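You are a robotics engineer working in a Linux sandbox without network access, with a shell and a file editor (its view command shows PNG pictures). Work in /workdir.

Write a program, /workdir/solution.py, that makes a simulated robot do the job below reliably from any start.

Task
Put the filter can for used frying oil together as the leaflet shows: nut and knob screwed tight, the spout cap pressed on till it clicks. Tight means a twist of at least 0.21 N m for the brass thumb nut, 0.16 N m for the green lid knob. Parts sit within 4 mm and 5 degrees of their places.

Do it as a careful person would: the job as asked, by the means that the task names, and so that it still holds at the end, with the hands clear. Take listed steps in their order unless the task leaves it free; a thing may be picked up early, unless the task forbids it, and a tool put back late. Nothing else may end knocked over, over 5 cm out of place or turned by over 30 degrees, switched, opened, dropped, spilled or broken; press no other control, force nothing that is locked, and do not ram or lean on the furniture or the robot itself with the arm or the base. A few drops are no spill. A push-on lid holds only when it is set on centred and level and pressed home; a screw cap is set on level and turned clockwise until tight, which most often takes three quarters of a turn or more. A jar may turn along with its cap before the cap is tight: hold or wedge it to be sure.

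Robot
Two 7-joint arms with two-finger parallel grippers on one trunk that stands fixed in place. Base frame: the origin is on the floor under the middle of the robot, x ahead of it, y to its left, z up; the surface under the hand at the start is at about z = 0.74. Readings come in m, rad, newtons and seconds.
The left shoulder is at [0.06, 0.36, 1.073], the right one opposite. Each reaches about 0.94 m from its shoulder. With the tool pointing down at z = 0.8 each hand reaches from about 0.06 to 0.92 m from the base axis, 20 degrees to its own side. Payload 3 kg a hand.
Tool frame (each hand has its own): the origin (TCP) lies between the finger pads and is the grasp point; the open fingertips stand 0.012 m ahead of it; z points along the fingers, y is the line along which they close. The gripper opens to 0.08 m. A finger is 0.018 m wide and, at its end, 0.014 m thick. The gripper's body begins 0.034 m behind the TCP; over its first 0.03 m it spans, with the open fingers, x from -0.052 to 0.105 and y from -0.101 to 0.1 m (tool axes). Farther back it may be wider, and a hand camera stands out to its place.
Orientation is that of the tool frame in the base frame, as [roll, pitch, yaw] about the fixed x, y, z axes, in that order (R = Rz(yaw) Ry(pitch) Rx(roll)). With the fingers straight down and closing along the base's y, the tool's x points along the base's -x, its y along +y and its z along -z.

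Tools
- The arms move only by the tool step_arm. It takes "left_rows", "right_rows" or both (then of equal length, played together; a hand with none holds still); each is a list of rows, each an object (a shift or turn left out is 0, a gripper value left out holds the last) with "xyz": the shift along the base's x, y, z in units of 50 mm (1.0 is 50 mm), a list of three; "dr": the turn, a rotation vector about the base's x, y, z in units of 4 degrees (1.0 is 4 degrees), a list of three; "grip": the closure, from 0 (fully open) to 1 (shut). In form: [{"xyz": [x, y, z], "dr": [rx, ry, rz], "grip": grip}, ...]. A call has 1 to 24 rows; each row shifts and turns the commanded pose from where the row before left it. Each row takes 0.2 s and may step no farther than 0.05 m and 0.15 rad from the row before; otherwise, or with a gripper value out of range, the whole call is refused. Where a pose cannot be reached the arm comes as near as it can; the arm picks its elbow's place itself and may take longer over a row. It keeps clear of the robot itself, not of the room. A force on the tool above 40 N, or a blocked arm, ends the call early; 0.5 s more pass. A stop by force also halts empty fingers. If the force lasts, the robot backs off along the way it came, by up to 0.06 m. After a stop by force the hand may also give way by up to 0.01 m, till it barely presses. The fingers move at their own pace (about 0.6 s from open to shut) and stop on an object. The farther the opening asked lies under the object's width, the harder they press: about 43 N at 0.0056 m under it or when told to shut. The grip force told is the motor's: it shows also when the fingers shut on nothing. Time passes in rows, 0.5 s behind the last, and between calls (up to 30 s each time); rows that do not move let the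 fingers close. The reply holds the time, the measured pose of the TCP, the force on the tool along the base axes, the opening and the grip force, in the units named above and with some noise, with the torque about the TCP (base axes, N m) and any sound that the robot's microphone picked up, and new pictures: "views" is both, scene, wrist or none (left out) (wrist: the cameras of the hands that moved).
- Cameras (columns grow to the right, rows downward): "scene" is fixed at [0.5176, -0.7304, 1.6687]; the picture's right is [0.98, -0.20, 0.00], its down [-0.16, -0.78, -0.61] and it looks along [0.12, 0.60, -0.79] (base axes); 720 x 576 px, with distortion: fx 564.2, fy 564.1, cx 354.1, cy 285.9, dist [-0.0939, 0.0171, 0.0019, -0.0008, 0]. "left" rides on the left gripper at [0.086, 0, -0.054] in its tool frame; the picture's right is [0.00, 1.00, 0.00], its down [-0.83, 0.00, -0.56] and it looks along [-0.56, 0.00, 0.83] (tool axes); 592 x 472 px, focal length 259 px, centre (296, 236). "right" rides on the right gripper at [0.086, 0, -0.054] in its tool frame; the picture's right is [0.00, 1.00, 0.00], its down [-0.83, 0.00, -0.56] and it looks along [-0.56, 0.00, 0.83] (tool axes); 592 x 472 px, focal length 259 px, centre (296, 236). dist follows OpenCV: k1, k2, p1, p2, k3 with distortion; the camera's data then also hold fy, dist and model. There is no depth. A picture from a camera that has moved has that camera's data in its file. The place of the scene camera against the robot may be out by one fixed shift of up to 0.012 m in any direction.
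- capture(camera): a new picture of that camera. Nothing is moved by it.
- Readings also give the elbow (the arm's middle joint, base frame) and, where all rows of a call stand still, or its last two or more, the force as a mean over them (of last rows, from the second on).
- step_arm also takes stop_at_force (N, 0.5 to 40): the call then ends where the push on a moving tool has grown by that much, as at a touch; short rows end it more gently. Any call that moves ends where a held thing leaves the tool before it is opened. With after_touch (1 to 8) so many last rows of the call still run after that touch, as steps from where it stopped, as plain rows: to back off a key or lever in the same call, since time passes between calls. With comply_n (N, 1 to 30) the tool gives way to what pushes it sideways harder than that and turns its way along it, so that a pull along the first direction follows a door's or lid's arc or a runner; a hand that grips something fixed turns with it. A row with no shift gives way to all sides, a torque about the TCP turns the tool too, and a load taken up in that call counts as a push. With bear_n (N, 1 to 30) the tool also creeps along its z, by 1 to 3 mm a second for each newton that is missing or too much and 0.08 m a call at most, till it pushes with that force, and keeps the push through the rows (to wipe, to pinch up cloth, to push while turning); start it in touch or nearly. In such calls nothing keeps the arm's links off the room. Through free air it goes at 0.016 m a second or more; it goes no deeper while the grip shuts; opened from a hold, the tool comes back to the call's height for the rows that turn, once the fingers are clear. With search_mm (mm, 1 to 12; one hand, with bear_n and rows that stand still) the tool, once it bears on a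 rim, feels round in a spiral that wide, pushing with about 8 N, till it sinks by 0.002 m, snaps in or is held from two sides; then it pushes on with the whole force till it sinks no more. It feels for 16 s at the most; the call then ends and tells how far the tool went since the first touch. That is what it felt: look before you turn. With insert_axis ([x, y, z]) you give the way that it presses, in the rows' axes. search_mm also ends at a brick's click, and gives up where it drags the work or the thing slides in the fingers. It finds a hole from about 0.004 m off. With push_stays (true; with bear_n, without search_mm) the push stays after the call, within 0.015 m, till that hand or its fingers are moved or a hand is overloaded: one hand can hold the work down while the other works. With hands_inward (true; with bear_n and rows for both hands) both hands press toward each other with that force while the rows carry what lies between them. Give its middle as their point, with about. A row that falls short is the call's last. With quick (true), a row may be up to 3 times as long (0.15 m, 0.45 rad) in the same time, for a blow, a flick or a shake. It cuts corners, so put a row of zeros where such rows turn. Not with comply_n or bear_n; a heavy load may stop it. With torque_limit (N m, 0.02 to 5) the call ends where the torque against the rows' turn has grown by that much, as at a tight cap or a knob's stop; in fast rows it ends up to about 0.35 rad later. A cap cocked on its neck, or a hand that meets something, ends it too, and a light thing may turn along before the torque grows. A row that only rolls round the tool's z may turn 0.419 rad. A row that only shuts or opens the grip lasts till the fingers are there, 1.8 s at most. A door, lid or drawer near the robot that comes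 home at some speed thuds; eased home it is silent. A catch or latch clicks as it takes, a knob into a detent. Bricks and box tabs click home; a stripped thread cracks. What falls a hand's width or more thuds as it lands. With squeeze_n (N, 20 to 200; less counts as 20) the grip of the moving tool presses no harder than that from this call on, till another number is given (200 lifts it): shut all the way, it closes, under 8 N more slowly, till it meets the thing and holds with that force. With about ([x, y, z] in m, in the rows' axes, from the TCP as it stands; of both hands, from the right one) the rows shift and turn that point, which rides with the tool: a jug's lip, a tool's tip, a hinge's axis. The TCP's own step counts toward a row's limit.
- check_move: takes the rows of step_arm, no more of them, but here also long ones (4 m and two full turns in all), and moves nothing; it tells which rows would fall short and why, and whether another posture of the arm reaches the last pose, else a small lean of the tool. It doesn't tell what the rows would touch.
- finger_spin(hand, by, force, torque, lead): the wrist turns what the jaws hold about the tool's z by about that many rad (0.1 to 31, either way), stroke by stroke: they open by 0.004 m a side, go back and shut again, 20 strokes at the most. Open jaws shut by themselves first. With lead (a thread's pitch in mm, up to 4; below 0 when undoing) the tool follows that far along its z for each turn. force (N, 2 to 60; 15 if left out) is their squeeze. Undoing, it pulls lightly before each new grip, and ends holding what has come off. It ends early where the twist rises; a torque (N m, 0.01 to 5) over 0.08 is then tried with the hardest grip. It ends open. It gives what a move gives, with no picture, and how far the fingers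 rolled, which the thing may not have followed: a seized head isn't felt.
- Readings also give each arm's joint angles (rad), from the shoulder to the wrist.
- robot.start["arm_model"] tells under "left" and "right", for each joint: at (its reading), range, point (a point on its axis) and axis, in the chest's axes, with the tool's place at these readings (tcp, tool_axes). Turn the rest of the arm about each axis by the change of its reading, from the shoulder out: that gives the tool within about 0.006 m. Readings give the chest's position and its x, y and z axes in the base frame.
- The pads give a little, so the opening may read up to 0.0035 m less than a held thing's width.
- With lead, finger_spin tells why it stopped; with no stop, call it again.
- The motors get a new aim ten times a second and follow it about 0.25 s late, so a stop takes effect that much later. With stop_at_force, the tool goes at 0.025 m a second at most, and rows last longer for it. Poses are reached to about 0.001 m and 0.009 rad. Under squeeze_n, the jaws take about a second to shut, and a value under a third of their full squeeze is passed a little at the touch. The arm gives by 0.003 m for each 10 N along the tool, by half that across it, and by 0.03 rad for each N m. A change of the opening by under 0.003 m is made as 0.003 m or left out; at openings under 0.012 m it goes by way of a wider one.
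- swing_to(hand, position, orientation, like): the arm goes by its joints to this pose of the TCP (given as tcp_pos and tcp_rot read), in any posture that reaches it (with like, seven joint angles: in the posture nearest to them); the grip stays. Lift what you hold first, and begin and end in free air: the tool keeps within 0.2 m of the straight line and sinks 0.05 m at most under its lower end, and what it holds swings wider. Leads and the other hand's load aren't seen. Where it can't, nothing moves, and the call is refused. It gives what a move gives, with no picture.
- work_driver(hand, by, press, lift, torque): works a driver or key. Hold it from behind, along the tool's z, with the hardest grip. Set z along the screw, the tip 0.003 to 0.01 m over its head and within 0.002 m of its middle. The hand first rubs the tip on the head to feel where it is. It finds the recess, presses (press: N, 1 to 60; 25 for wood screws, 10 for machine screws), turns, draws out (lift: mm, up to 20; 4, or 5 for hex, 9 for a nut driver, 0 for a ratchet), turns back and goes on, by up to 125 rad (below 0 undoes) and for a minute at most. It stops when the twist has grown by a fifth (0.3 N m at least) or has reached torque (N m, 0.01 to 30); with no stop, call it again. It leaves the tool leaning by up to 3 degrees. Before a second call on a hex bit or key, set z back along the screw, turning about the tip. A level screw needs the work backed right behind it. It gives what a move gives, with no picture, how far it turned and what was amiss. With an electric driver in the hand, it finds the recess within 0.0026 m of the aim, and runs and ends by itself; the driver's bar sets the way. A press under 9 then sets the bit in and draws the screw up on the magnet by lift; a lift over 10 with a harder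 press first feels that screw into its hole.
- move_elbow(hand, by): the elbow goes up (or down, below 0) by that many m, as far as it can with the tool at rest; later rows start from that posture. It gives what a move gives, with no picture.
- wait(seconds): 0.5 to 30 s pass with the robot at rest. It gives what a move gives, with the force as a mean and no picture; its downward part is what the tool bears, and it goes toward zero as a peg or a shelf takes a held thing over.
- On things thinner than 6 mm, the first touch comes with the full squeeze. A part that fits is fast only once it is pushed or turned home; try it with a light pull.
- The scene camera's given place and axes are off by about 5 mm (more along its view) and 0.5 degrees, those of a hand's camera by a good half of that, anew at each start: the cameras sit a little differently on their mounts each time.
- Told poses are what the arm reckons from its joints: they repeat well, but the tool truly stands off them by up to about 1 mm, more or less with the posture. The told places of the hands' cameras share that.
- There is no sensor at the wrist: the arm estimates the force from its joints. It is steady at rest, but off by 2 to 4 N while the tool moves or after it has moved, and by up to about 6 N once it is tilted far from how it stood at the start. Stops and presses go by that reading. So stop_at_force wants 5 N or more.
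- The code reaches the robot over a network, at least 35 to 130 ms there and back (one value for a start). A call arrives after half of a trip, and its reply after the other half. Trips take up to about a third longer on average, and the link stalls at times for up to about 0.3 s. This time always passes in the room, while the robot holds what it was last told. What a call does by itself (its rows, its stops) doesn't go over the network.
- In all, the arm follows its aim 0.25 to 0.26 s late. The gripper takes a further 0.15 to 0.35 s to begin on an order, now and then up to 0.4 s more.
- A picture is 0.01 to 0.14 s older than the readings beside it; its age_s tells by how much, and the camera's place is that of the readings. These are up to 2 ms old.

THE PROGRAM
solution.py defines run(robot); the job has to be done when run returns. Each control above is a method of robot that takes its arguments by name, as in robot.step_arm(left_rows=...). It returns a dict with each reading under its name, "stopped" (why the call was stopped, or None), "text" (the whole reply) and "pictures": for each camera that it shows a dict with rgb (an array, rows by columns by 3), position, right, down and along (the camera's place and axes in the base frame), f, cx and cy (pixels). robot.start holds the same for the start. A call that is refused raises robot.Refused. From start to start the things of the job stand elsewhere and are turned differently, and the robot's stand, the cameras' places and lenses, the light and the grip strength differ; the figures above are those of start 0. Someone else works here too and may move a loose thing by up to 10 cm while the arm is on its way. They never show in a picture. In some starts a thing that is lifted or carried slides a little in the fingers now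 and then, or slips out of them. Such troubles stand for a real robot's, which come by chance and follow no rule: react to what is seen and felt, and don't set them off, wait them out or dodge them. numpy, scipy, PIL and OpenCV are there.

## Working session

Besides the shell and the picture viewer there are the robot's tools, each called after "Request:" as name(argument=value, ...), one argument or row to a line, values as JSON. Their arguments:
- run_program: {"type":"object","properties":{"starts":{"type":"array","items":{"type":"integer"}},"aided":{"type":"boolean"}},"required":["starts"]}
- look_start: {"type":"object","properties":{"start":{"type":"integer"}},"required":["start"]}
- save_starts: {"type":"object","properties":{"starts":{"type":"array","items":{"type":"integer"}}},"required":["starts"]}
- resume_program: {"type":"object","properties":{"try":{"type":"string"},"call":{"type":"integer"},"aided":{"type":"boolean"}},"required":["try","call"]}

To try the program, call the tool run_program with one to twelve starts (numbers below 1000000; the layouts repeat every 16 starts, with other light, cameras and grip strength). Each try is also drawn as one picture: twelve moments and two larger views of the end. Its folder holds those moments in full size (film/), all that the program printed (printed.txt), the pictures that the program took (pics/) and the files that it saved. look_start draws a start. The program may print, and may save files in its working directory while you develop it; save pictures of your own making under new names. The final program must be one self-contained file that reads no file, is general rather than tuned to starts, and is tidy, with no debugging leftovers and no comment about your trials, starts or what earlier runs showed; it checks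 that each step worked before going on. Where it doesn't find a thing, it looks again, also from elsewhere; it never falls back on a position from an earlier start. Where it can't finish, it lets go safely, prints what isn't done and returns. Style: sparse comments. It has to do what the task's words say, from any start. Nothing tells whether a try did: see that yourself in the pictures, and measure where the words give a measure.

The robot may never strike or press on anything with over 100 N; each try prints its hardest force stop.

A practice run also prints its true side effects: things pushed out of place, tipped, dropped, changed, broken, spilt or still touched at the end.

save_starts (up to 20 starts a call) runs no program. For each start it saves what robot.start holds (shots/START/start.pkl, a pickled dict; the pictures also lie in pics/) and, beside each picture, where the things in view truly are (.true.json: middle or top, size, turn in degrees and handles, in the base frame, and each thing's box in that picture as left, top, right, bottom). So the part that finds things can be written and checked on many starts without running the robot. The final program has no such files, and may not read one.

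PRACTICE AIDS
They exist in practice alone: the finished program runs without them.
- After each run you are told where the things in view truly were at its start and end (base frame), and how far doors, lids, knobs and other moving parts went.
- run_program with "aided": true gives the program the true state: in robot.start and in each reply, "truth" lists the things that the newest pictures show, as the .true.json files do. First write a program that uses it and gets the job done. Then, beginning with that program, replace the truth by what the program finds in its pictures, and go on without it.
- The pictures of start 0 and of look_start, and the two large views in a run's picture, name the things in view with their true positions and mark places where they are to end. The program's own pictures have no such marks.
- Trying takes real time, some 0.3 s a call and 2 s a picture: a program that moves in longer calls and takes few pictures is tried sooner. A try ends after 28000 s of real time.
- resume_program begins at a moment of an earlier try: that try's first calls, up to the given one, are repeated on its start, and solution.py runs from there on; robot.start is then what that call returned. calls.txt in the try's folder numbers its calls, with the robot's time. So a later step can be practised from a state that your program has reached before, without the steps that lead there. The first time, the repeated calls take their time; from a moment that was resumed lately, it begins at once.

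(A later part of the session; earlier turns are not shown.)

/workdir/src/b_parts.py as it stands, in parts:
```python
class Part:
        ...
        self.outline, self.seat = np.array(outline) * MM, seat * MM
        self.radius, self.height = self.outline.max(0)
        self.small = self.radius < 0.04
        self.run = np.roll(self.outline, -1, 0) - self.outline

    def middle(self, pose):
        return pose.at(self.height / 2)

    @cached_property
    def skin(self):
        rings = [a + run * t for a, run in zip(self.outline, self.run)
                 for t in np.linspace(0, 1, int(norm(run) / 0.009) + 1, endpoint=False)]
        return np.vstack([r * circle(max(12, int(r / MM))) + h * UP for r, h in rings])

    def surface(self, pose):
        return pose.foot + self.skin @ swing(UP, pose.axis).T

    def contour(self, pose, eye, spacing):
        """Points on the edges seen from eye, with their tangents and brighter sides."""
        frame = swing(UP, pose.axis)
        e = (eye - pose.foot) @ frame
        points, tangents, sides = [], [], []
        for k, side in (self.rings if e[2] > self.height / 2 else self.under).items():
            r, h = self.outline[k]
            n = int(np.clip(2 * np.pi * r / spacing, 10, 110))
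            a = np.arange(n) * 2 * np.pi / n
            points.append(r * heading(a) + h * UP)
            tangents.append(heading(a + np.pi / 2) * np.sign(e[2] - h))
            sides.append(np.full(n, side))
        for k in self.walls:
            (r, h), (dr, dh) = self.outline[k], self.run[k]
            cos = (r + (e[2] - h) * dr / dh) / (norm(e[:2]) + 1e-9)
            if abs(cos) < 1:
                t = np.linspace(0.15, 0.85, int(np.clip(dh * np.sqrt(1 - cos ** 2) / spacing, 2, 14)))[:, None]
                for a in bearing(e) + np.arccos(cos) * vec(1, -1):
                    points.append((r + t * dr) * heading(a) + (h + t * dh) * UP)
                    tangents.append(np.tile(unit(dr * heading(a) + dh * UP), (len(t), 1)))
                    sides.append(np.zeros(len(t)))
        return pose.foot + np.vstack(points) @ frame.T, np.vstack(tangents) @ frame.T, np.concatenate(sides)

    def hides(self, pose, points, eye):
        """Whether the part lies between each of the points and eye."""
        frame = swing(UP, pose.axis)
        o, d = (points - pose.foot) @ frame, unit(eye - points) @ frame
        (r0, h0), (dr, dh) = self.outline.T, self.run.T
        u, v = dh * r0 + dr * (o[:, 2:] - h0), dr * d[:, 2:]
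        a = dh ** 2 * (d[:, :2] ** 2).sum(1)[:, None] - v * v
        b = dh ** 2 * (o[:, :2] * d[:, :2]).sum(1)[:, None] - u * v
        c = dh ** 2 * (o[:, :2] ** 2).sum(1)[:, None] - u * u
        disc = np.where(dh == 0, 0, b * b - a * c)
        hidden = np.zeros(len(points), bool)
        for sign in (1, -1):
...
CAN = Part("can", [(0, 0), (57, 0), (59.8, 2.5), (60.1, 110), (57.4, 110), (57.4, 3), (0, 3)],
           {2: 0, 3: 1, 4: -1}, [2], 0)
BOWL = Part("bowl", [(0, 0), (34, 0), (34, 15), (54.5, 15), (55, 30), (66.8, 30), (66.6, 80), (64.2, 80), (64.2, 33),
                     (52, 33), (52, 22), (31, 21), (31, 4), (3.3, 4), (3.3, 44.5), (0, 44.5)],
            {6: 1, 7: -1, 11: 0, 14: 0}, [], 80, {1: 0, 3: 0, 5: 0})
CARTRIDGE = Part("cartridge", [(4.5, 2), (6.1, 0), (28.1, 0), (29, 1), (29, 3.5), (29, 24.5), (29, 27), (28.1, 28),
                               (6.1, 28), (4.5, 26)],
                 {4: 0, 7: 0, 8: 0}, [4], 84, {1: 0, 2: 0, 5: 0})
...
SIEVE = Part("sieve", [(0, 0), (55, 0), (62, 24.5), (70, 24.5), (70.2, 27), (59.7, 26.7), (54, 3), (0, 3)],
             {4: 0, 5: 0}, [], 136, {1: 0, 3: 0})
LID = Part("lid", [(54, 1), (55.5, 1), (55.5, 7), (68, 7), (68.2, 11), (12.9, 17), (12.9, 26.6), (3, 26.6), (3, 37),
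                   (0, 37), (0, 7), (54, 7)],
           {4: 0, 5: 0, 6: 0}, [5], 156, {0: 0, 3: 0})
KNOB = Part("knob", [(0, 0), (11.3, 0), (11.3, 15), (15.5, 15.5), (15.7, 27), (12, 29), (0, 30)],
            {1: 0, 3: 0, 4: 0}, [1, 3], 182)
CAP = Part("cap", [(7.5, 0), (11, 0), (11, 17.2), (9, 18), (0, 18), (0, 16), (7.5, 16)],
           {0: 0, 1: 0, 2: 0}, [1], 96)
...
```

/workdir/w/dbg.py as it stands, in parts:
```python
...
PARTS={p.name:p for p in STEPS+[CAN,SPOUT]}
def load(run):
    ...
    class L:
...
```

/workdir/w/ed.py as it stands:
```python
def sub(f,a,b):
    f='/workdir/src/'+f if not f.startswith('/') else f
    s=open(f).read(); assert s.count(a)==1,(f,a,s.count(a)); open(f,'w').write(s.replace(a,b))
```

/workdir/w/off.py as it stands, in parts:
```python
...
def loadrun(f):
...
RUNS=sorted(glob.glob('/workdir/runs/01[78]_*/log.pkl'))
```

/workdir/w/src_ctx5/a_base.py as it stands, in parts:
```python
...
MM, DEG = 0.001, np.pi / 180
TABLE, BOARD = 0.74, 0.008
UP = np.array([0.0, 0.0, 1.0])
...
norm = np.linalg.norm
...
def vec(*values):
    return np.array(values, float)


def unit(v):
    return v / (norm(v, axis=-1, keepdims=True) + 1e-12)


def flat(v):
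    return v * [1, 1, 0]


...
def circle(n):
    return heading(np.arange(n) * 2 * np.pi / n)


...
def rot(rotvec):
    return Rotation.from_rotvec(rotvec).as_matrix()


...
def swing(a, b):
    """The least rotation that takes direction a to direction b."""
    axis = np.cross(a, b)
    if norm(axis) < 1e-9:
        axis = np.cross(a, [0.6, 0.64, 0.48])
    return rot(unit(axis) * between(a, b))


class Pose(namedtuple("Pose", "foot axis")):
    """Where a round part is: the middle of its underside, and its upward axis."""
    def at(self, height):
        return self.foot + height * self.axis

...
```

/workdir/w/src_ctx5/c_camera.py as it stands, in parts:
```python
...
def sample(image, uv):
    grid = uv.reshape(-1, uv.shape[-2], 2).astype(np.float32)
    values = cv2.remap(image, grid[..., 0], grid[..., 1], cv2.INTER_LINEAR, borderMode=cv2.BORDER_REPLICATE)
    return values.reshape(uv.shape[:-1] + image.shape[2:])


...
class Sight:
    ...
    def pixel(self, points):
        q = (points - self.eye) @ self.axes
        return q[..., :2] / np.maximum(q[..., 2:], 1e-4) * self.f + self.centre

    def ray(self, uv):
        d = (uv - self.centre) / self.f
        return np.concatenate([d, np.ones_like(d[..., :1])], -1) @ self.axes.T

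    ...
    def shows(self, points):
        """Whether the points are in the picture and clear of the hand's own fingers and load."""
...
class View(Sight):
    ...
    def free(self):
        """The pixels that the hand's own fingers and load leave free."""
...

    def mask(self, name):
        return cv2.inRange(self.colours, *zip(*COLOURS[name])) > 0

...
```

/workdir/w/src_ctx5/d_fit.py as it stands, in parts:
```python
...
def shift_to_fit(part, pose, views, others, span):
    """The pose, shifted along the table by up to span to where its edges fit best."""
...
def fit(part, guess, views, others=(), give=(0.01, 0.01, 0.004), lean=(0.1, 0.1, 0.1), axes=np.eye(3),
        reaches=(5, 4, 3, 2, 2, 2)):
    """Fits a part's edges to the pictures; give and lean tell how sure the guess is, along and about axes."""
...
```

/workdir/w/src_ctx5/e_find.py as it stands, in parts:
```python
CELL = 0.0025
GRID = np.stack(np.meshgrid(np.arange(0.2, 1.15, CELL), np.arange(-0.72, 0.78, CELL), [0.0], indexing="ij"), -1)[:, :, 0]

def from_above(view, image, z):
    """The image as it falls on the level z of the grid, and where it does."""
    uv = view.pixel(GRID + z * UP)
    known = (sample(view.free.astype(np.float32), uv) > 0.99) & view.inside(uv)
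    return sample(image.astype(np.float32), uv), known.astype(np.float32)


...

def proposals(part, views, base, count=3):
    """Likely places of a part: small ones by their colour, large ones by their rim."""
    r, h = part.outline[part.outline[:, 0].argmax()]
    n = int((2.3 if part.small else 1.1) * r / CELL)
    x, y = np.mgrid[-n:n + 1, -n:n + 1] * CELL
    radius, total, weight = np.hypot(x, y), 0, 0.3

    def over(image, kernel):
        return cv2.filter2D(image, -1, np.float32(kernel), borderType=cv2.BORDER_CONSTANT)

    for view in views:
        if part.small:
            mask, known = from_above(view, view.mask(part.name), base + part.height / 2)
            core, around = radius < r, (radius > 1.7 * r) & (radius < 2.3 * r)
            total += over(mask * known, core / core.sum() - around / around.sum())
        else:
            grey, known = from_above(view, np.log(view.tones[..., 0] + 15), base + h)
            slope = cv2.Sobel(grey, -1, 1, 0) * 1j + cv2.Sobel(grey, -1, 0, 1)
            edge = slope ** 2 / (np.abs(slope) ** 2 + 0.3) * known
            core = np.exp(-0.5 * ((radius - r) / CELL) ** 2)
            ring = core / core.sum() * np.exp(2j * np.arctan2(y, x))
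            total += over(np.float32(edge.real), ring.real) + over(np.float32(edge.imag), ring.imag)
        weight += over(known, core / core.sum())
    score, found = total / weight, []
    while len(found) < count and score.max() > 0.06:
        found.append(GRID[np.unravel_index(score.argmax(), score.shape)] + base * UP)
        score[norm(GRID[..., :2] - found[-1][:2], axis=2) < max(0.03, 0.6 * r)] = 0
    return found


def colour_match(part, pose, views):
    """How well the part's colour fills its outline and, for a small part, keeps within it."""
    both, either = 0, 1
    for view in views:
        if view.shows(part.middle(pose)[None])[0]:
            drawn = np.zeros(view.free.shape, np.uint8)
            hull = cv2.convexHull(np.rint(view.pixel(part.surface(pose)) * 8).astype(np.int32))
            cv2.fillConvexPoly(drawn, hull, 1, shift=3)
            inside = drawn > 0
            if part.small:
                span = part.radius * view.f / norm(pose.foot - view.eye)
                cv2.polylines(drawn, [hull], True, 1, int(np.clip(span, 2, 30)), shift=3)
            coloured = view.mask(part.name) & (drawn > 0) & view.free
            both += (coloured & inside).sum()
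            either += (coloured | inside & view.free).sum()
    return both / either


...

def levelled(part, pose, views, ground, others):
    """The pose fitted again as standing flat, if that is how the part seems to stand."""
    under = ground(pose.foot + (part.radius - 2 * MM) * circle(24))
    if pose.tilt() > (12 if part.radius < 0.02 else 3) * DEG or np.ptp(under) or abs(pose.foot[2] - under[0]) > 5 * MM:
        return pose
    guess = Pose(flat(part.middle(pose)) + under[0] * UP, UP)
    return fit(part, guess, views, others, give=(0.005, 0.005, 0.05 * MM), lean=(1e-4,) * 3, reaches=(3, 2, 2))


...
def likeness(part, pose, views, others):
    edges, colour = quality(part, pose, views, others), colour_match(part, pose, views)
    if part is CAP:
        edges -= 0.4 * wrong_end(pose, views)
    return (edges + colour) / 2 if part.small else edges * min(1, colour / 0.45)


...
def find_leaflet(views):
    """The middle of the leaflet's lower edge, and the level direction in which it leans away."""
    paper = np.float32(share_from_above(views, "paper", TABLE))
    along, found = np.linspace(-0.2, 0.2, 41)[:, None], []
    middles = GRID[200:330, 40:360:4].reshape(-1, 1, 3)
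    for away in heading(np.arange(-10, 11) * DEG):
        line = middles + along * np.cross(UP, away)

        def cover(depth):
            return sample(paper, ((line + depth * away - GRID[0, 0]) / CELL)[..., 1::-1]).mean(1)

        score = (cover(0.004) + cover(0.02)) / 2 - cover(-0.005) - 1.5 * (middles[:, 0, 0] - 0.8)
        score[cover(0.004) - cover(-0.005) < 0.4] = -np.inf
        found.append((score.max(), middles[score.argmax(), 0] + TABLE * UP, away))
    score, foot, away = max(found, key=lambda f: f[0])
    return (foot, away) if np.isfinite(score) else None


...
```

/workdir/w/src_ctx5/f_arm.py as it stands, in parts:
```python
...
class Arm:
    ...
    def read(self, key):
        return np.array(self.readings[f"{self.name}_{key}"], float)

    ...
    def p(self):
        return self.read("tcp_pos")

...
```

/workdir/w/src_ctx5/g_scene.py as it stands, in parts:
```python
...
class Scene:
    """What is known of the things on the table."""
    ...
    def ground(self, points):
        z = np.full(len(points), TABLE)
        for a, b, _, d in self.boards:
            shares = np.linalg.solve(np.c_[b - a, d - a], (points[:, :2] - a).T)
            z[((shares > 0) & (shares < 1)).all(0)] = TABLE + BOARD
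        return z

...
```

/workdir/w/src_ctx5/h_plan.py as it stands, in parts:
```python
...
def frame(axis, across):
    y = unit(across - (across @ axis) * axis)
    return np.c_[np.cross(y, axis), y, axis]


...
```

View /workdir/w/a.png

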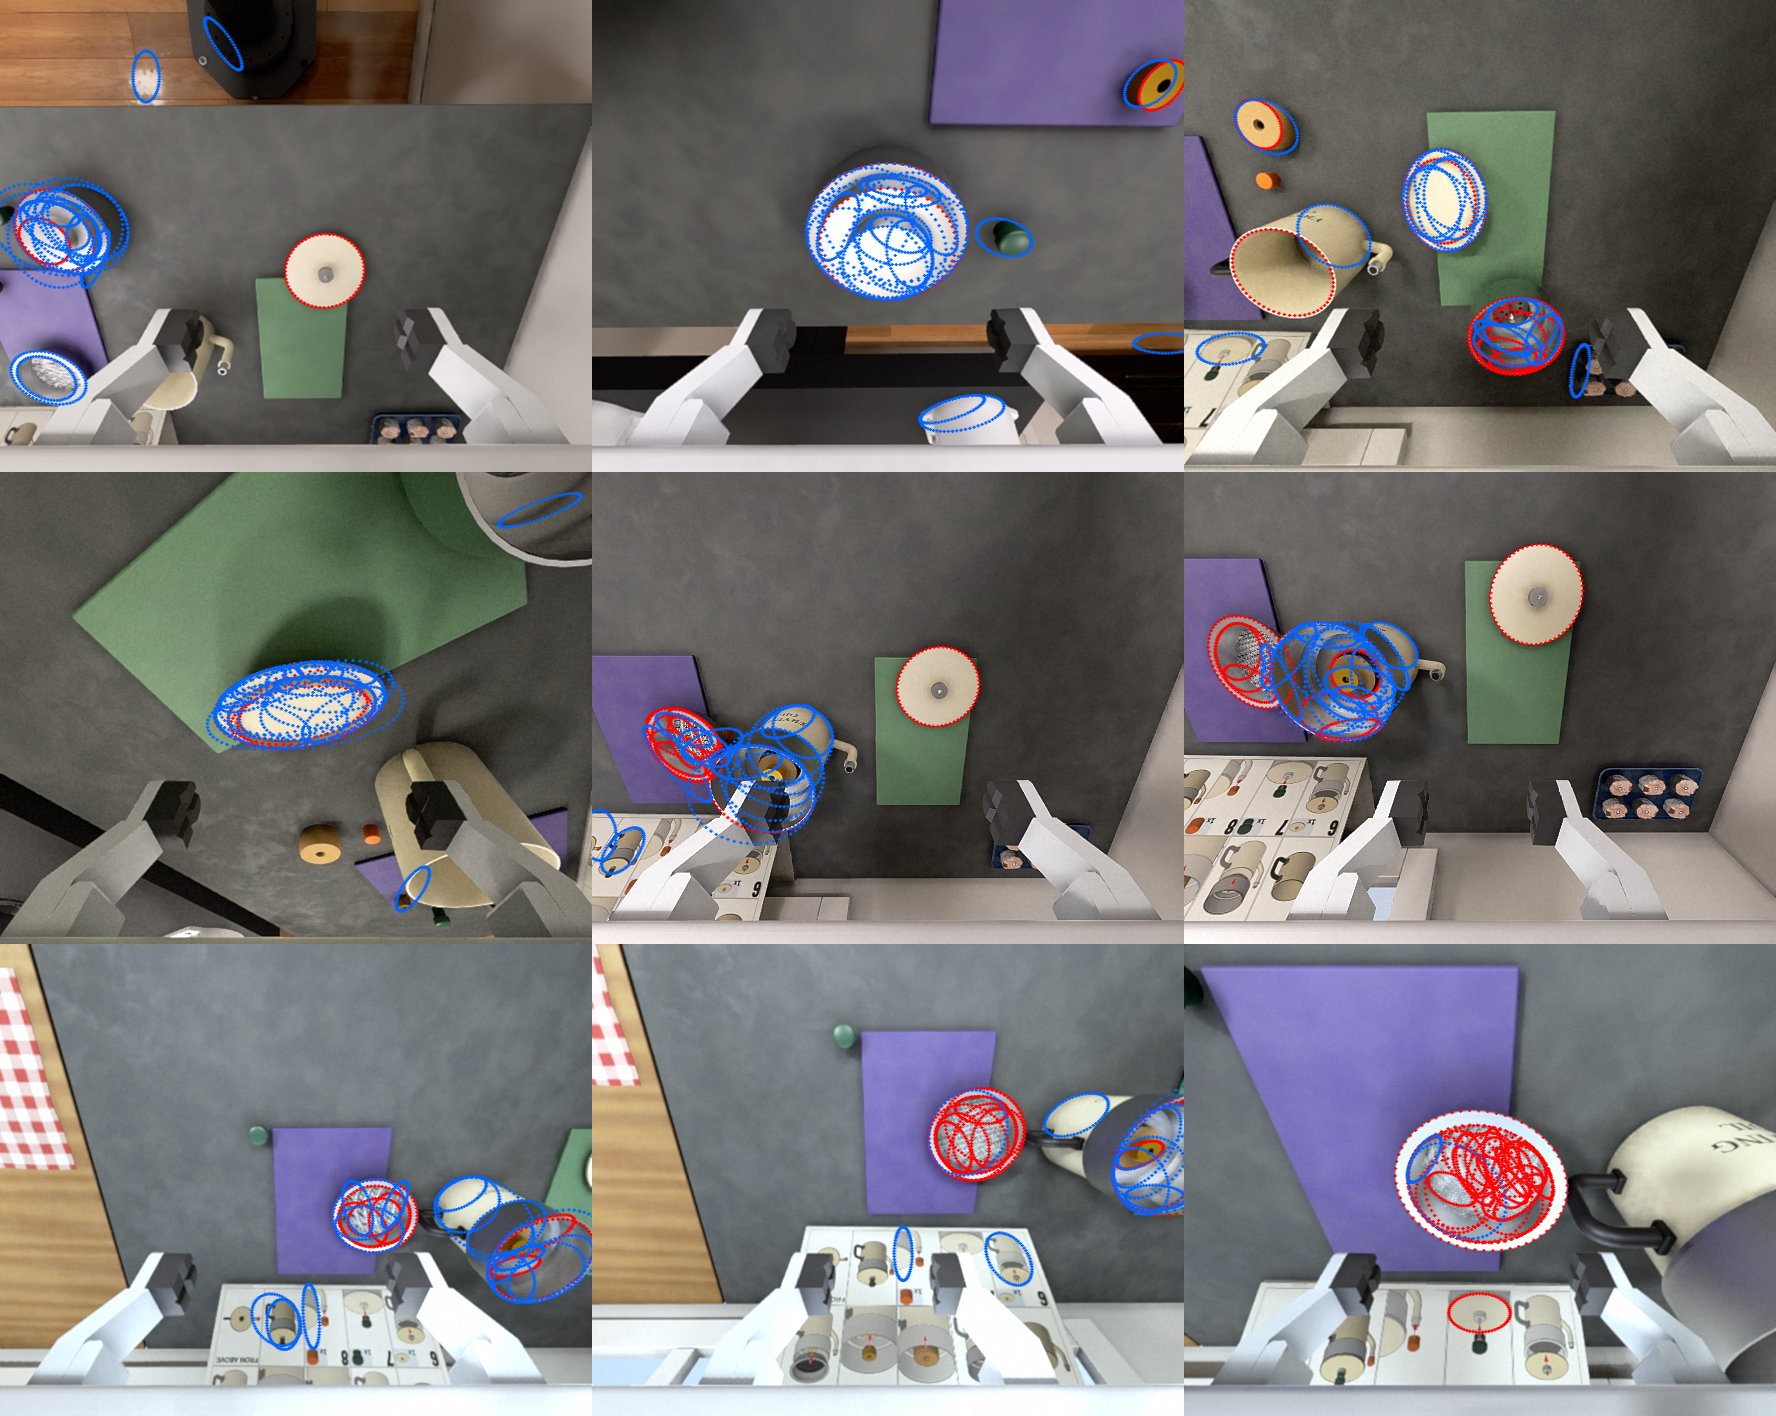

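```bash
cd /workdir/w; python - <<'E'
from ed import sub
sub('b_parts.py','''    @cached_property
    def skin(self):''','''    def lowest(self, pose):
        return pose.foot[2] + (self.outline @ vec(-norm(pose.axis[:2]), pose.axis[2])).min()

    @cached_property
    def skin(self):''')
sub('c_camera.py','''    def mask(self, name):''','''    @cached_property
    def lines(self):
        return cv2.Canny(np.uint8(self.smooth), 25, 60, L2gradient=True) * self.free

    @cached_property
    def off_lines(self):
        return cv2.distanceTransform(np.uint8(self.lines == 0), cv2.DIST_L2, 3)

    @cached_property
    def ellipses(self):
        """The ellipses that long smooth lines belong to, as maps from the unit circle to pixels."""
        ring, found = circle(48) + UP, []
        for line, n in product(cv2.findContours(self.lines, cv2.RETR_LIST, cv2.CHAIN_APPROX_NONE)[0], (70, 110, 170, 270)):
            for arc in (line[k:k + n, 0] for k in range(0, len(line) - n, n // 5)):
                centre, size, angle = cv2.fitEllipse(arc)
                if min(size) > 15 and 50 < max(size) < 450:
                    axes = rot(angle * DEG * UP)[:2, :2] * size / 2
                    if norm(np.linalg.solve(axes, (arc - centre).T), axis=0).std() * min(size) < 1.4:
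                        oval = np.c_[axes, centre]
                        found.append((np.exp(-sample(self.off_lines, ring @ oval.T) ** 2 / 2).mean(), oval))
        kept = []
        for share, oval in sorted(found, key=lambda f: -f[0]):
            if share > 0.35 and all(cKDTree(ring @ other.T).query(ring @ oval.T)[0].mean() > 6 for other in kept):
                kept.append(oval)
        return kept

    def circles(self):
        """The circles that the ellipses may be: from the eye to the middle, in radii, and the axis toward the eye."""
        for oval in self.ellipses:
            back = np.linalg.inv(self.axes @ np.vstack([(oval - np.outer(self.centre, UP)) / self.f, UP]))
            (c, b, a), frame = np.linalg.eigh(back.T @ np.diag([1, 1, -1]) @ back)
            line = frame[:, 0] * np.sign(frame[:, 0] @ self.axes[:, 2]) * np.sqrt((b - c) / (a - c))
            for aside in frame[:, 2] * vec(1, -1)[:, None] * np.sqrt((a - b) / (a - c)):
                yield line * np.sqrt(-a / c) - aside * np.sqrt(-c / a), -line - aside

    def mask(self, name):''')
s=open('/workdir/src/e_find.py').read()
a=s.index('def proposals'); b=s.index('def levelled')
s=s[:a]+'''def colour_spots(part, views, heights):
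    """The likeliest middles of a small part, by its colour, at the heights above the table."""
    n = int(2.3 * part.radius / CELL)
    radius = np.hypot(*np.mgrid[-n:n + 1, -n:n + 1]) * CELL / part.radius
    core, around = (np.float32(zone / zone.sum()) for zone in (radius < 1, (radius > 1.7) & (radius < 2.3)))
    scores = []
    for height in heights:
        maps = [from_above(view, view.mask(part.name), TABLE + height) for view in views]
        coloured, known = sum(m * known for m, known in maps), sum(known for _, known in maps)
        scores.append(cv2.filter2D(coloured, -1, core - around) / (cv2.filter2D(known, -1, core) + 0.3))
    score, spots = np.max(scores, 0), GRID + (TABLE + heights[np.argmax(scores, 0), None]) * UP
    while score.max() > 0.06:
        spot = spots[np.unravel_index(score.argmax(), score.shape)]
        score[norm(flat(spots - spot), axis=2) < 0.03] = 0
        yield spot


def rim_poses(part, views):
    """The poses in which a large part's rim would be one of the pictures' ellipses."""
    for view in views:
        for (middle, axis), (rings, sign) in product(view.circles(), ((part.rings, 1), (part.under, -1))):
            for r, h in part.outline[list(rings)]:
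                if r > 0.05:
                    yield Pose(view.eye + r * middle - h * sign * axis, sign * axis)


def rough_match(part, pose, views):
    """How near the part's widest ring comes to lines in all the pictures."""
    r, h = part.outline[part.outline[:, 0].argmax()]
    ring, near = pose.at(h) + r * circle(32) @ swing(UP, pose.axis).T, []
    for view in views:
        uv = view.pixel(ring)
        near.append(np.exp(-sample(view.off_lines, uv) ** 2 / 8)[view.inside(uv)])
    near = np.concatenate(near)
    return near.sum() / (len(near) + 20)


def colour_match(part, pose, views, others):
    """How well the part's colour fills its outline and, for a small part, keeps within it."""
    both, either, middle = 0, 1, part.middle(pose)
    for view in views:
        if view.shows(middle[None])[0]:
            drawn = np.zeros(view.free.shape, np.uint8)
            hull = cv2.convexHull(np.rint(view.pixel(part.surface(pose)) * 8).astype(np.int32))
            cv2.fillConvexPoly(drawn, hull, 1, shift=3)
            inside, depth = drawn > 0, (middle - view.eye) @ view.axes[:, 2]
            if part.small:
                cv2.polylines(drawn, [hull], True, 1, int(np.clip(part.radius * view.f / depth, 2, 30)), shift=3)
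            v, u = np.nonzero(drawn & view.free)
            v, u = v[::len(v) // 400 + 1], u[::len(u) // 400 + 1]
            seen = np.ones(len(u), bool)
            for other, place in others if part.small else ():
                seen &= ~other.hides(place, view.eye + (depth - 0.7 * part.radius) * view.ray(np.c_[u, v]), view.eye)
            coloured, inside, weight = view.mask(part.name)[v, u], inside[v, u], 1 / depth / (len(u) + 1)
            both += 100 * weight * (coloured & inside & seen).sum()
            either += 100 * weight * ((coloured | inside) & seen).sum()
    return both / either


def resting_poses(part, spot, ground):
    """The usual ways in which a small part rests at the spot, each with a bonus for being likely."""
    under = ground(spot + part.radius * circle(16))
    ways = [(UP, 0.04)] + [(-UP, 0)] * (part is not CARTRIDGE)
    ways += [(unit(way + 0.25 * UP * (part is KNOB)), 0) for way in circle(12)]
    if np.ptp(under) > 0 and part is CARTRIDGE:
        ways.append((unit(UP - 0.16 * unit((under - under.mean()) @ circle(16))), 0.03))
    for axis, bonus in ways:
        yield at_spot(part, axis, spot, under.min() if abs(axis[2]) < 0.5 else under.mean()), bonus


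def odd_poses(part, spot, ground):
    """Poses at all sorts of tilts, for a small part that rests on or against something."""
    for tilt, count in ((0, 1), (30, 6), (60, 10), (90, 12), (120, 10), (150, 6), (180, 1))[:4 if part is CARTRIDGE else 7]:
        for way in circle(count):
            axis = np.sin(tilt * DEG) * way + np.cos(tilt * DEG) * UP
            yield at_spot(part, axis, spot, ground(spot[None])[0]), 0.02 if tilt == 0 else -0.02


def at_spot(part, axis, spot, floor):
    """The part with its middle at the spot; if that is near the floor, with its lowest point on it."""
    pose = Pose(spot - part.height / 2 * axis, axis)
    gap = part.lowest(pose) - floor
    return Pose(pose.foot - gap * UP * (gap < 0.012), axis)


def best_fit(part, guesses, views, others):
    """The score and the pose of the best fit from the most promising guesses."""
    ranked = []
    for guess, bonus in guesses:
        pose = shift_to_fit(part, guess, views, others, 0.012)
        ranked.append((likeness(part, pose, views, others) + bonus, pose, bonus))
    best = (0, None)
    for _, pose, bonus in sorted(ranked, key=lambda r: -r[0])[:5]:
        height = 0.003 if part.lowest(pose) < TABLE + 0.012 else 0.01
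        pose = fit(part, pose, views, others, give=(0.01, 0.01, height), lean=(0.15, 0.15, 0.25))
        best = max(best, (likeness(part, pose, views, others) + bonus, pose), key=lambda b: b[0])
    return best


def settle(part, spot, views, ground, others, thorough=True):
    """The score and the pose of a small part, with its middle near the spot, that explain the pictures best."""
    best = (0, None)
    if spot[2] < TABLE + 0.05:
        best = best_fit(part, resting_poses(part, flat(spot) + TABLE * UP, ground), views, others)
    if thorough and best[0] < SURE:
        best = max(best, best_fit(part, odd_poses(part, spot, ground), views, others), key=lambda b: b[0])
    score, pose = best
    if part is CARTRIDGE and pose and pose.axis[2] < 0:
        pose = Pose(pose.at(part.height), -pose.axis)
    return score, pose and levelled(part, pose, views, ground, others)


def rim_fits(part, views, ground, others, possible):
    """Scores and poses of a large part, fitted from the best of its possible rim poses."""
    guesses = sorted(filter(possible, rim_poses(part, views)), key=lambda pose: -rough_match(part, pose, views))
    tried = []
    for guess in guesses:
        if all(norm(guess.foot - other.foot) + 0.07 * norm(guess.axis - other.axis) > 0.02 for other in tried):
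            tried.append(guess)
            pose = fit(part, guess, views, others, give=(0.015,) * 3, lean=(0.2,) * 3, reaches=(7, 4, 3, 2, 2))
            if possible(pose):
                yield likeness(part, pose, views, others), levelled(part, pose, views, ground, others)
            if len(tried) == 10:
                return


'''+s[b:]
s=s.replace('colour_match(part, pose, views)\n    if part is CAP','colour_match(part, pose, views, others)\n    if part is CAP')
s=s.replace('CELL = 0.0025\nGRID = np.stack(np.meshgrid(np.arange(0.2, 1.15, CELL), np.arange(-0.72, 0.78, CELL), [0.0], indexing="ij"), -1)[:, :, 0]',
 'LIKE_ENOUGH, SURE = 0.52, 0.72\nCELL = 0.0025\nGRID = np.stack(np.meshgrid(np.arange(0.35, 1.15, CELL), np.arange(-0.62, 0.62, CELL), [0.0], indexing="ij"), -1)[:, :, 0]')
s=s.replace('GRID[200:330, 40:360:4]','GRID[140:270, :320:4]')
open('/workdir/src/e_find.py','w').write(s)
E
cat > t5.py <<'E'
from dbg import *
def sets():
    for f in RUNS:
        V,T,cams,q=loadrun(f); yield f.split('/')[-2],V['survey'],T,None
    for run in sorted(glob.glob('/workdir/runs/027_*')):
        V,d=load(run.split('/')[-1]); L=d['log']; i=0
        while i<len(L):
            if L[i]['tag'].startswith('survey'):
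                j=i
                while j<len(L) and j<i+6 and L[j]['tag']==L[i]['tag']: j+=1
                T={}
                for e in L[i:j]: T.update({PARTS[k]:v for k,v in e['truth'].items()})
                if j-i==6: yield run.split('/')[-1]+f' v{i}',[V[k] for k in range(i,j)],T,V[i].scene
                i=j
            else: i+=1
    for run,I in (('028_start0',(0,)),('028_start0',(1,2)),('028_start0',(3,4)),('029_start4',(5,)),('029_start4',(6,7)),('029_start4',(8,9))):
        V,d=load(run); yield run,[V[i] for i in I],{PARTS[k]:v for k,v in V[I[0]].e['truth'].items() if k==('bowl' if '028' in run else 'lid')},V[0].scene
if __name__=='__main__':
  import itertools
  for name,views,T,sc in itertools.islice(sets(),int(sys.argv[1]),None,2):
    sc=sc or Scene(); out=[]; t0=time.time()
    for part in (CAN,BOWL,SIEVE,LID):
        if part not in T: continue
        ok=lambda ps: -.025<part.lowest(ps)-TABLE<.2 and .33<ps.foot[0]<1.05 and abs(ps.foot[1])<.62
        f=list(rim_fits(part,views,sc.ground,[],ok))
        good=[(round(s,2),k) for k,(s,p) in enumerate(f) if norm(part.middle(p)-T[part]['centre'])<.006 and abs(p.tilt()/DEG-T[part]['tilt'])<5]
        bad=[(round(float(s),2),int(p.tilt()/DEG),int(1000*norm(part.middle(p)-T[part]['centre']))) for k,(s,p) in enumerate(f) if k not in [g[1] for g in good]]
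        out.append(f"{part.name} {good and (float(max(good)[0]),good[0][1])} bad {max(bad,default=None)}")
    print(name,' | '.join(out),round(time.time()-t0,1),flush=True)
E
export OMP_NUM_THREADS=1; (python t5.py 0 > o0.txt 2>&1 & python t5.py 1 > o1.txt 2>&1; wait); cat o0.txt o1.txt | sort
```

```text
017_start2 can (0.65, 0) bad (0.73, 178, 3) | bowl (0.69, 6) bad (0.58, 178, 31) | sieve (0.84, 0) bad (0.59, 174, 25) | lid [] bad (0.75, 0, 7) 3.6
018_start0 can (0.72, 0) bad (0.74, 178, 3) | bowl [] bad (0.53, 179, 30) | sieve (0.84, 1) bad (0.7, 177, 25) | lid (0.8, 1) bad (0.64, 2, 578) 2.9
018_start1 can (0.75, 0) bad (0.79, 178, 3) | bowl [] bad (0.6, 159, 518) | sieve (0.88, 0) bad (0.7, 177, 25) | lid (0.83, 3) bad (0.66, 6, 579) 3.4
018_start10 can (0.72, 0) bad (0.82, 178, 3) | bowl [] bad (0.55, 155, 553) | sieve (0.81, 0) bad (0.68, 177, 25) | lid (0.81, 3) bad (0.59, 4, 557) 2.8
018_start12 can (0.77, 2) bad (0.8, 179, 3) | bowl [] bad (0.57, 166, 20) | sieve (0.82, 0) bad (0.64, 178, 24) | lid (0.83, 0) bad (0.63, 20, 8) 2.8
018_start13 can [] bad (0.72, 179, 89) | bowl [] bad (0.45, 179, 356) | sieve (0.81, 0) bad (0.62, 178, 25) | lid (0.89, 0) bad (0.56, 175, 531) 2.7
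018_start14 can (0.8, 1) bad (0.84, 178, 3) | bowl [] bad (0.6, 178, 32) | sieve (0.89, 0) bad (0.68, 178, 25) | lid (0.88, 0) bad (0.7, 1, 489) 2.6
018_start15 can (0.76, 1) bad (0.38, 178, 107) | bowl (0.65, 7) bad (0.54, 178, 32) | sieve (0.84, 0) bad (0.61, 179, 23) | lid (0.88, 0) bad (0.53, 178, 16) 3.0
018_start3 can (0.78, 3) bad (0.82, 178, 3) | bowl [] bad (0.57, 179, 29) | sieve (0.88, 0) bad (0.71, 178, 25) | lid (0.88, 0) bad (0.67, 2, 536) 2.4
018_start5 can (0.75, 1) bad (0.8, 178, 3) | bowl [] bad (0.57, 178, 32) | sieve (0.89, 0) bad (0.71, 178, 26) | lid (0.81, 7) bad (0.7, 4, 325) 2.6
018_start7 can (0.7, 3) bad (0.75, 178, 4) | bowl [] bad (0.56, 178, 30) | sieve (0.85, 0) bad (0.67, 177, 24) | lid (0.85, 0) bad (0.55, 176, 625) 2.1
018_start8 can (0.67, 1) bad (0.76, 178, 3) | bowl [] bad (0.48, 151, 325) | sieve (0.81, 0) bad (0.61, 177, 24) | lid (0.86, 0) bad (0.57, 3, 581) 3.0
027_start0 v0 can (0.68, 2) bad (0.36, 178, 107) | bowl (0.61, 9) bad (0.48, 178, 511) | sieve (0.8, 0) bad (0.68, 178, 26) | lid (0.75, 1) bad (0.59, 178, 577) 3.4
027_start0 v101 can [] bad (0.47, 177, 3) | bowl [] bad (0.29, 131, 290) | sieve (0.37, 0) bad (0.36, 178, 26) | lid (0.67, 0) bad (0.39, 179, 18) 3.0
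027_start0 v11 can (0.7, 1) bad (0.39, 177, 107) | bowl [] bad (0.53, 178, 29) | sieve (0.84, 1) bad (0.7, 177, 25) | lid (0.76, 1) bad (0.61, 2, 578) 3.5
027_start0 v111 can [] bad (0.39, 175, 7) | bowl [] bad (0.32, 64, 323) | sieve (0.36, 0) bad (0.34, 111, 417) | lid (0.62, 0) bad (0.37, 179, 18) 3.2
027_start0 v121 can [] bad (0.45, 178, 3) | bowl [] bad (0.28, 178, 36) | sieve (0.39, 0) bad (0.4, 178, 25) | lid (0.68, 0) bad (0.39, 177, 19) 3.6
027_start0 v127 can [] bad (0.48, 177, 2) | bowl [] bad (0.33, 106, 527) | sieve (0.37, 3) bad (0.33, 120, 323) | lid (0.62, 0) bad (0.36, 178, 18) 3.1
027_start0 v72 can [] bad (0.47, 178, 1) | bowl [] bad (0.3, 96, 404) | sieve (0.42, 0) bad (0.38, 178, 28) | lid (0.69, 0) bad (0.42, 178, 20) 3.2
027_start0 v80 can [] bad (0.45, 177, 1) | bowl [] bad (0.29, 176, 37) | sieve [] bad (0.33, 86, 271) | lid (0.65, 0) bad (0.38, 178, 19) 3.2
027_start0 v91 can [] bad (0.5, 177, 3) | bowl [] bad (0.26, 177, 35) | sieve (0.4, 9) bad (0.33, 115, 311) | lid (0.7, 1) bad (0.39, 179, 19) 3.1
027_start1 v0 can (0.73, 1) bad (0.78, 178, 4) | bowl [] bad (0.55, 178, 517) | sieve (0.86, 0) bad (0.73, 178, 25) | lid (0.78, 0) bad (0.6, 0, 579) 4.1
027_start1 v17 can [] bad (0.13, 162, 299) | bowl (0.72, 1) bad (0.55, 178, 282) | sieve (0.84, 0) bad (0.7, 178, 25) | lid (0.79, 0) bad (0.6, 2, 580) 4.2
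027_start11 v0 can (0.72, 1) bad (0.8, 178, 4) | bowl (0.75, 6) bad (0.63, 179, 30) | sieve (0.87, 1) bad (0.72, 177, 26) | lid (0.8, 0) bad (0.61, 3, 439) 3.8
027_start11 v106 can [] bad (0.22, 4, 53) | bowl (0.73, 1) bad (0.54, 179, 29) | sieve (0.82, 0) bad (0.69, 176, 25) | lid (0.79, 0) bad (0.55, 177, 438) 4.1
027_start11 v16 can [] bad (0.18, 10, 51) | bowl (0.73, 1) bad (0.54, 160, 219) | sieve (0.82, 0) bad (0.69, 177, 26) | lid (0.78, 0) bad (0.6, 3, 438) 4.3
027_start11 v27 can [] bad (0.19, 10, 52) | bowl (0.76, 1) bad (0.55, 179, 29) | sieve (0.82, 0) bad (0.7, 177, 25) | lid (0.8, 0) bad (0.57, 160, 438) 4.2
027_start11 v46 can [] bad (0.26, 6, 51) | bowl (0.72, 1) bad (0.54, 160, 219) | sieve (0.82, 0) bad (0.7, 177, 26) | lid (0.81, 0) bad (0.6, 4, 439) 3.9
027_start11 v62 can [] bad (0.25, 11, 51) | bowl (0.73, 1) bad (0.54, 179, 29) | sieve (0.82, 1) bad (0.68, 176, 25) | lid (0.83, 0) bad (0.59, 3, 439) 4.4
027_start11 v71 can [] bad (0.22, 4, 53) | bowl (0.71, 1) bad (0.56, 161, 219) | sieve (0.83, 0) bad (0.7, 177, 25) | lid (0.79, 0) bad (0.62, 4, 439) 4.1
027_start11 v80 can [] bad (0.2, 6, 55) | bowl (0.72, 1) bad (0.53, 179, 29) | sieve (0.83, 1) bad (0.69, 177, 25) | lid (0.8, 0) bad (0.62, 3, 438) 4.1
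027_start11 v89 can [] bad (0.21, 8, 58) | bowl (0.72, 1) bad (0.57, 175, 219) | sieve (0.82, 0) bad (0.69, 177, 26) | lid (0.81, 0) bad (0.63, 4, 438) 3.8
027_start11 v98 can [] bad (0.26, 5, 46) | bowl (0.73, 1) bad (0.54, 179, 29) | sieve (0.82, 0) bad (0.67, 177, 26) | lid (0.8, 0) bad (0.62, 4, 438) 4.1
027_start13 v0 can (0.64, 1) bad (0.71, 179, 4) | bowl [] bad (0.51, 177, 28) | sieve (0.77, 0) bad (0.61, 179, 25) | lid (0.88, 0) bad (0.55, 175, 531) 3.6
027_start13 v40 can [] bad (0.04, 61, 126) | bowl (0.68, 1) bad (0.51, 179, 31) | sieve (0.74, 0) bad (0.55, 177, 438) | lid (0.88, 0) bad (0.53, 177, 18) 3.8
027_start13 v48 can [] bad (0.25, 4, 53) | bowl (0.67, 1) bad (0.5, 178, 30) | sieve (0.73, 1) bad (0.54, 177, 438) | lid (0.88, 0) bad (0.53, 177, 19) 4.8
027_start13 v56 can [] bad (0.04, 164, 144) | bowl (0.66, 1) bad (0.5, 178, 30) | sieve (0.72, 1) bad (0.54, 177, 438) | lid (0.89, 0) bad (0.54, 177, 18) 4.5
027_start13 v64 can [] bad (0.04, 169, 153) | bowl (0.67, 1) bad (0.5, 178, 30) | sieve (0.76, 1) bad (0.54, 177, 438) | lid (0.9, 0) bad (0.53, 177, 19) 4.0
027_start13 v72 can [] bad (0.04, 160, 170) | bowl (0.65, 1) bad (0.49, 178, 31) | sieve (0.71, 0) bad (0.53, 170, 25) | lid (0.9, 0) bad (0.55, 8, 440) 4.0
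027_start13 v80 can [] bad (0.03, 175, 173) | bowl (0.65, 1) bad (0.5, 177, 30) | sieve (0.71, 0) bad (0.53, 177, 439) | lid (0.9, 0) bad (0.55, 9, 441) 4.3
027_start13 v88 can [] bad (0.02, 162, 188) | bowl (0.66, 1) bad (0.5, 178, 30) | sieve (0.73, 0) bad (0.53, 177, 438) | lid (0.89, 0) bad (0.55, 9, 441) 4.0
027_start2 v0 can (0.63, 1) bad (0.72, 179, 3) | bowl (0.7, 5) bad (0.59, 178, 30) | sieve (0.79, 0) bad (0.59, 173, 26) | lid (0.79, 1) bad (0.61, 4, 637) 3.7
027_start2 v66 can [] bad (0.42, 178, 3) | bowl (0.2, 6) bad (0.33, 93, 308) | sieve [] bad (0.47, 84, 295) | lid (0.65, 0) bad (0.43, 84, 300) 3.2
027_start4 v0 can (0.77, 0) bad (0.8, 178, 4) | bowl [] bad (0.58, 178, 31) | sieve (0.91, 0) bad (0.71, 177, 27) | lid (0.82, 0) bad (0.67, 4, 606) 3.9
027_start4 v49 can [] bad (0.46, 177, 3) | bowl [] bad (0.36, 83, 501) | sieve (0.3, 5) bad (0.35, 70, 420) | lid (0.77, 0) bad (0.44, 178, 18) 3.2
027_start6 v0 can (0.78, 2) bad (0.81, 178, 3) | bowl (0.74, 2) bad (0.58, 178, 32) | sieve (0.89, 0) bad (0.68, 178, 24) | lid (0.82, 1) bad (0.69, 3, 521) 3.7
027_start6 v17 can [] bad (0.18, 173, 345) | bowl (0.75, 2) bad (0.54, 179, 29) | sieve (0.89, 0) bad (0.69, 178, 23) | lid (0.83, 0) bad (0.63, 2, 520) 4.0
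027_start6 v29 can [] bad (0.26, 168, 354) | bowl (0.74, 5) bad (0.54, 179, 352) | sieve (0.88, 0) bad (0.69, 178, 24) | lid (0.83, 0) bad (0.66, 3, 521) 3.8
027_start6 v37 can [] bad (0.33, 4, 51) | bowl (0.74, 3) bad (0.54, 179, 29) | sieve (0.89, 0) bad (0.68, 177, 24) | lid (0.84, 0) bad (0.66, 3, 521) 3.7
027_start6 v45 can [] bad (0.52, 176, 3) | bowl (0.74, 9) bad (0.54, 178, 29) | sieve (0.88, 0) bad (0.67, 178, 24) | lid (0.85, 0) bad (0.63, 1, 520) 4.2
027_start6 v53 can [] bad (0.24, 175, 356) | bowl (0.72, 5) bad (0.54, 179, 29) | sieve (0.87, 0) bad (0.68, 178, 24) | lid (0.81, 1) bad (0.65, 3, 522) 3.7
027_start6 v61 can [] bad (0.33, 5, 53) | bowl (0.72, 4) bad (0.53, 178, 29) | sieve (0.88, 0) bad (0.66, 178, 24) | lid (0.84, 0) bad (0.66, 4, 522) 4.1
027_start6 v69 can [] bad (0.22, 159, 355) | bowl (0.72, 2) bad (0.53, 178, 29) | sieve (0.88, 0) bad (0.68, 178, 24) | lid (0.84, 0) bad (0.65, 2, 521) 3.9
027_start9 v0 can (0.65, 1) bad (0.75, 178, 4) | bowl [] bad (0.57, 178, 31) | sieve (0.78, 0) bad (0.66, 176, 26) | lid (0.74, 0) bad (0.6, 4, 547) 4.1
027_start9 v22 can [] bad (0.19, 156, 291) | bowl (0.61, 1) bad (0.47, 178, 29) | sieve (0.77, 0) bad (0.66, 176, 26) | lid (0.74, 1) bad (0.6, 5, 547) 4.0
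027_start9 v67 can [] bad (0.11, 8, 51) | bowl [] bad (0.39, 174, 27) | sieve (0.67, 0) bad (0.55, 179, 24) | lid (0.77, 0) bad (0.45, 174, 21) 4.0
028_start0 bowl (0.62, 0) bad (0.46, 177, 272) 0.7
028_start0 bowl (0.68, 0) bad (0.33, 172, 4) 0.8
028_start0 bowl (0.69, 1) bad (0.48, 91, 4) 0.2
029_start4 lid (0.76, 1) bad (0.62, 28, 19) 0.7
029_start4 lid (0.77, 1) bad (0.62, 29, 19) 1.2
029_start4 lid [] bad (0.71, 44, 19) 0.3
```

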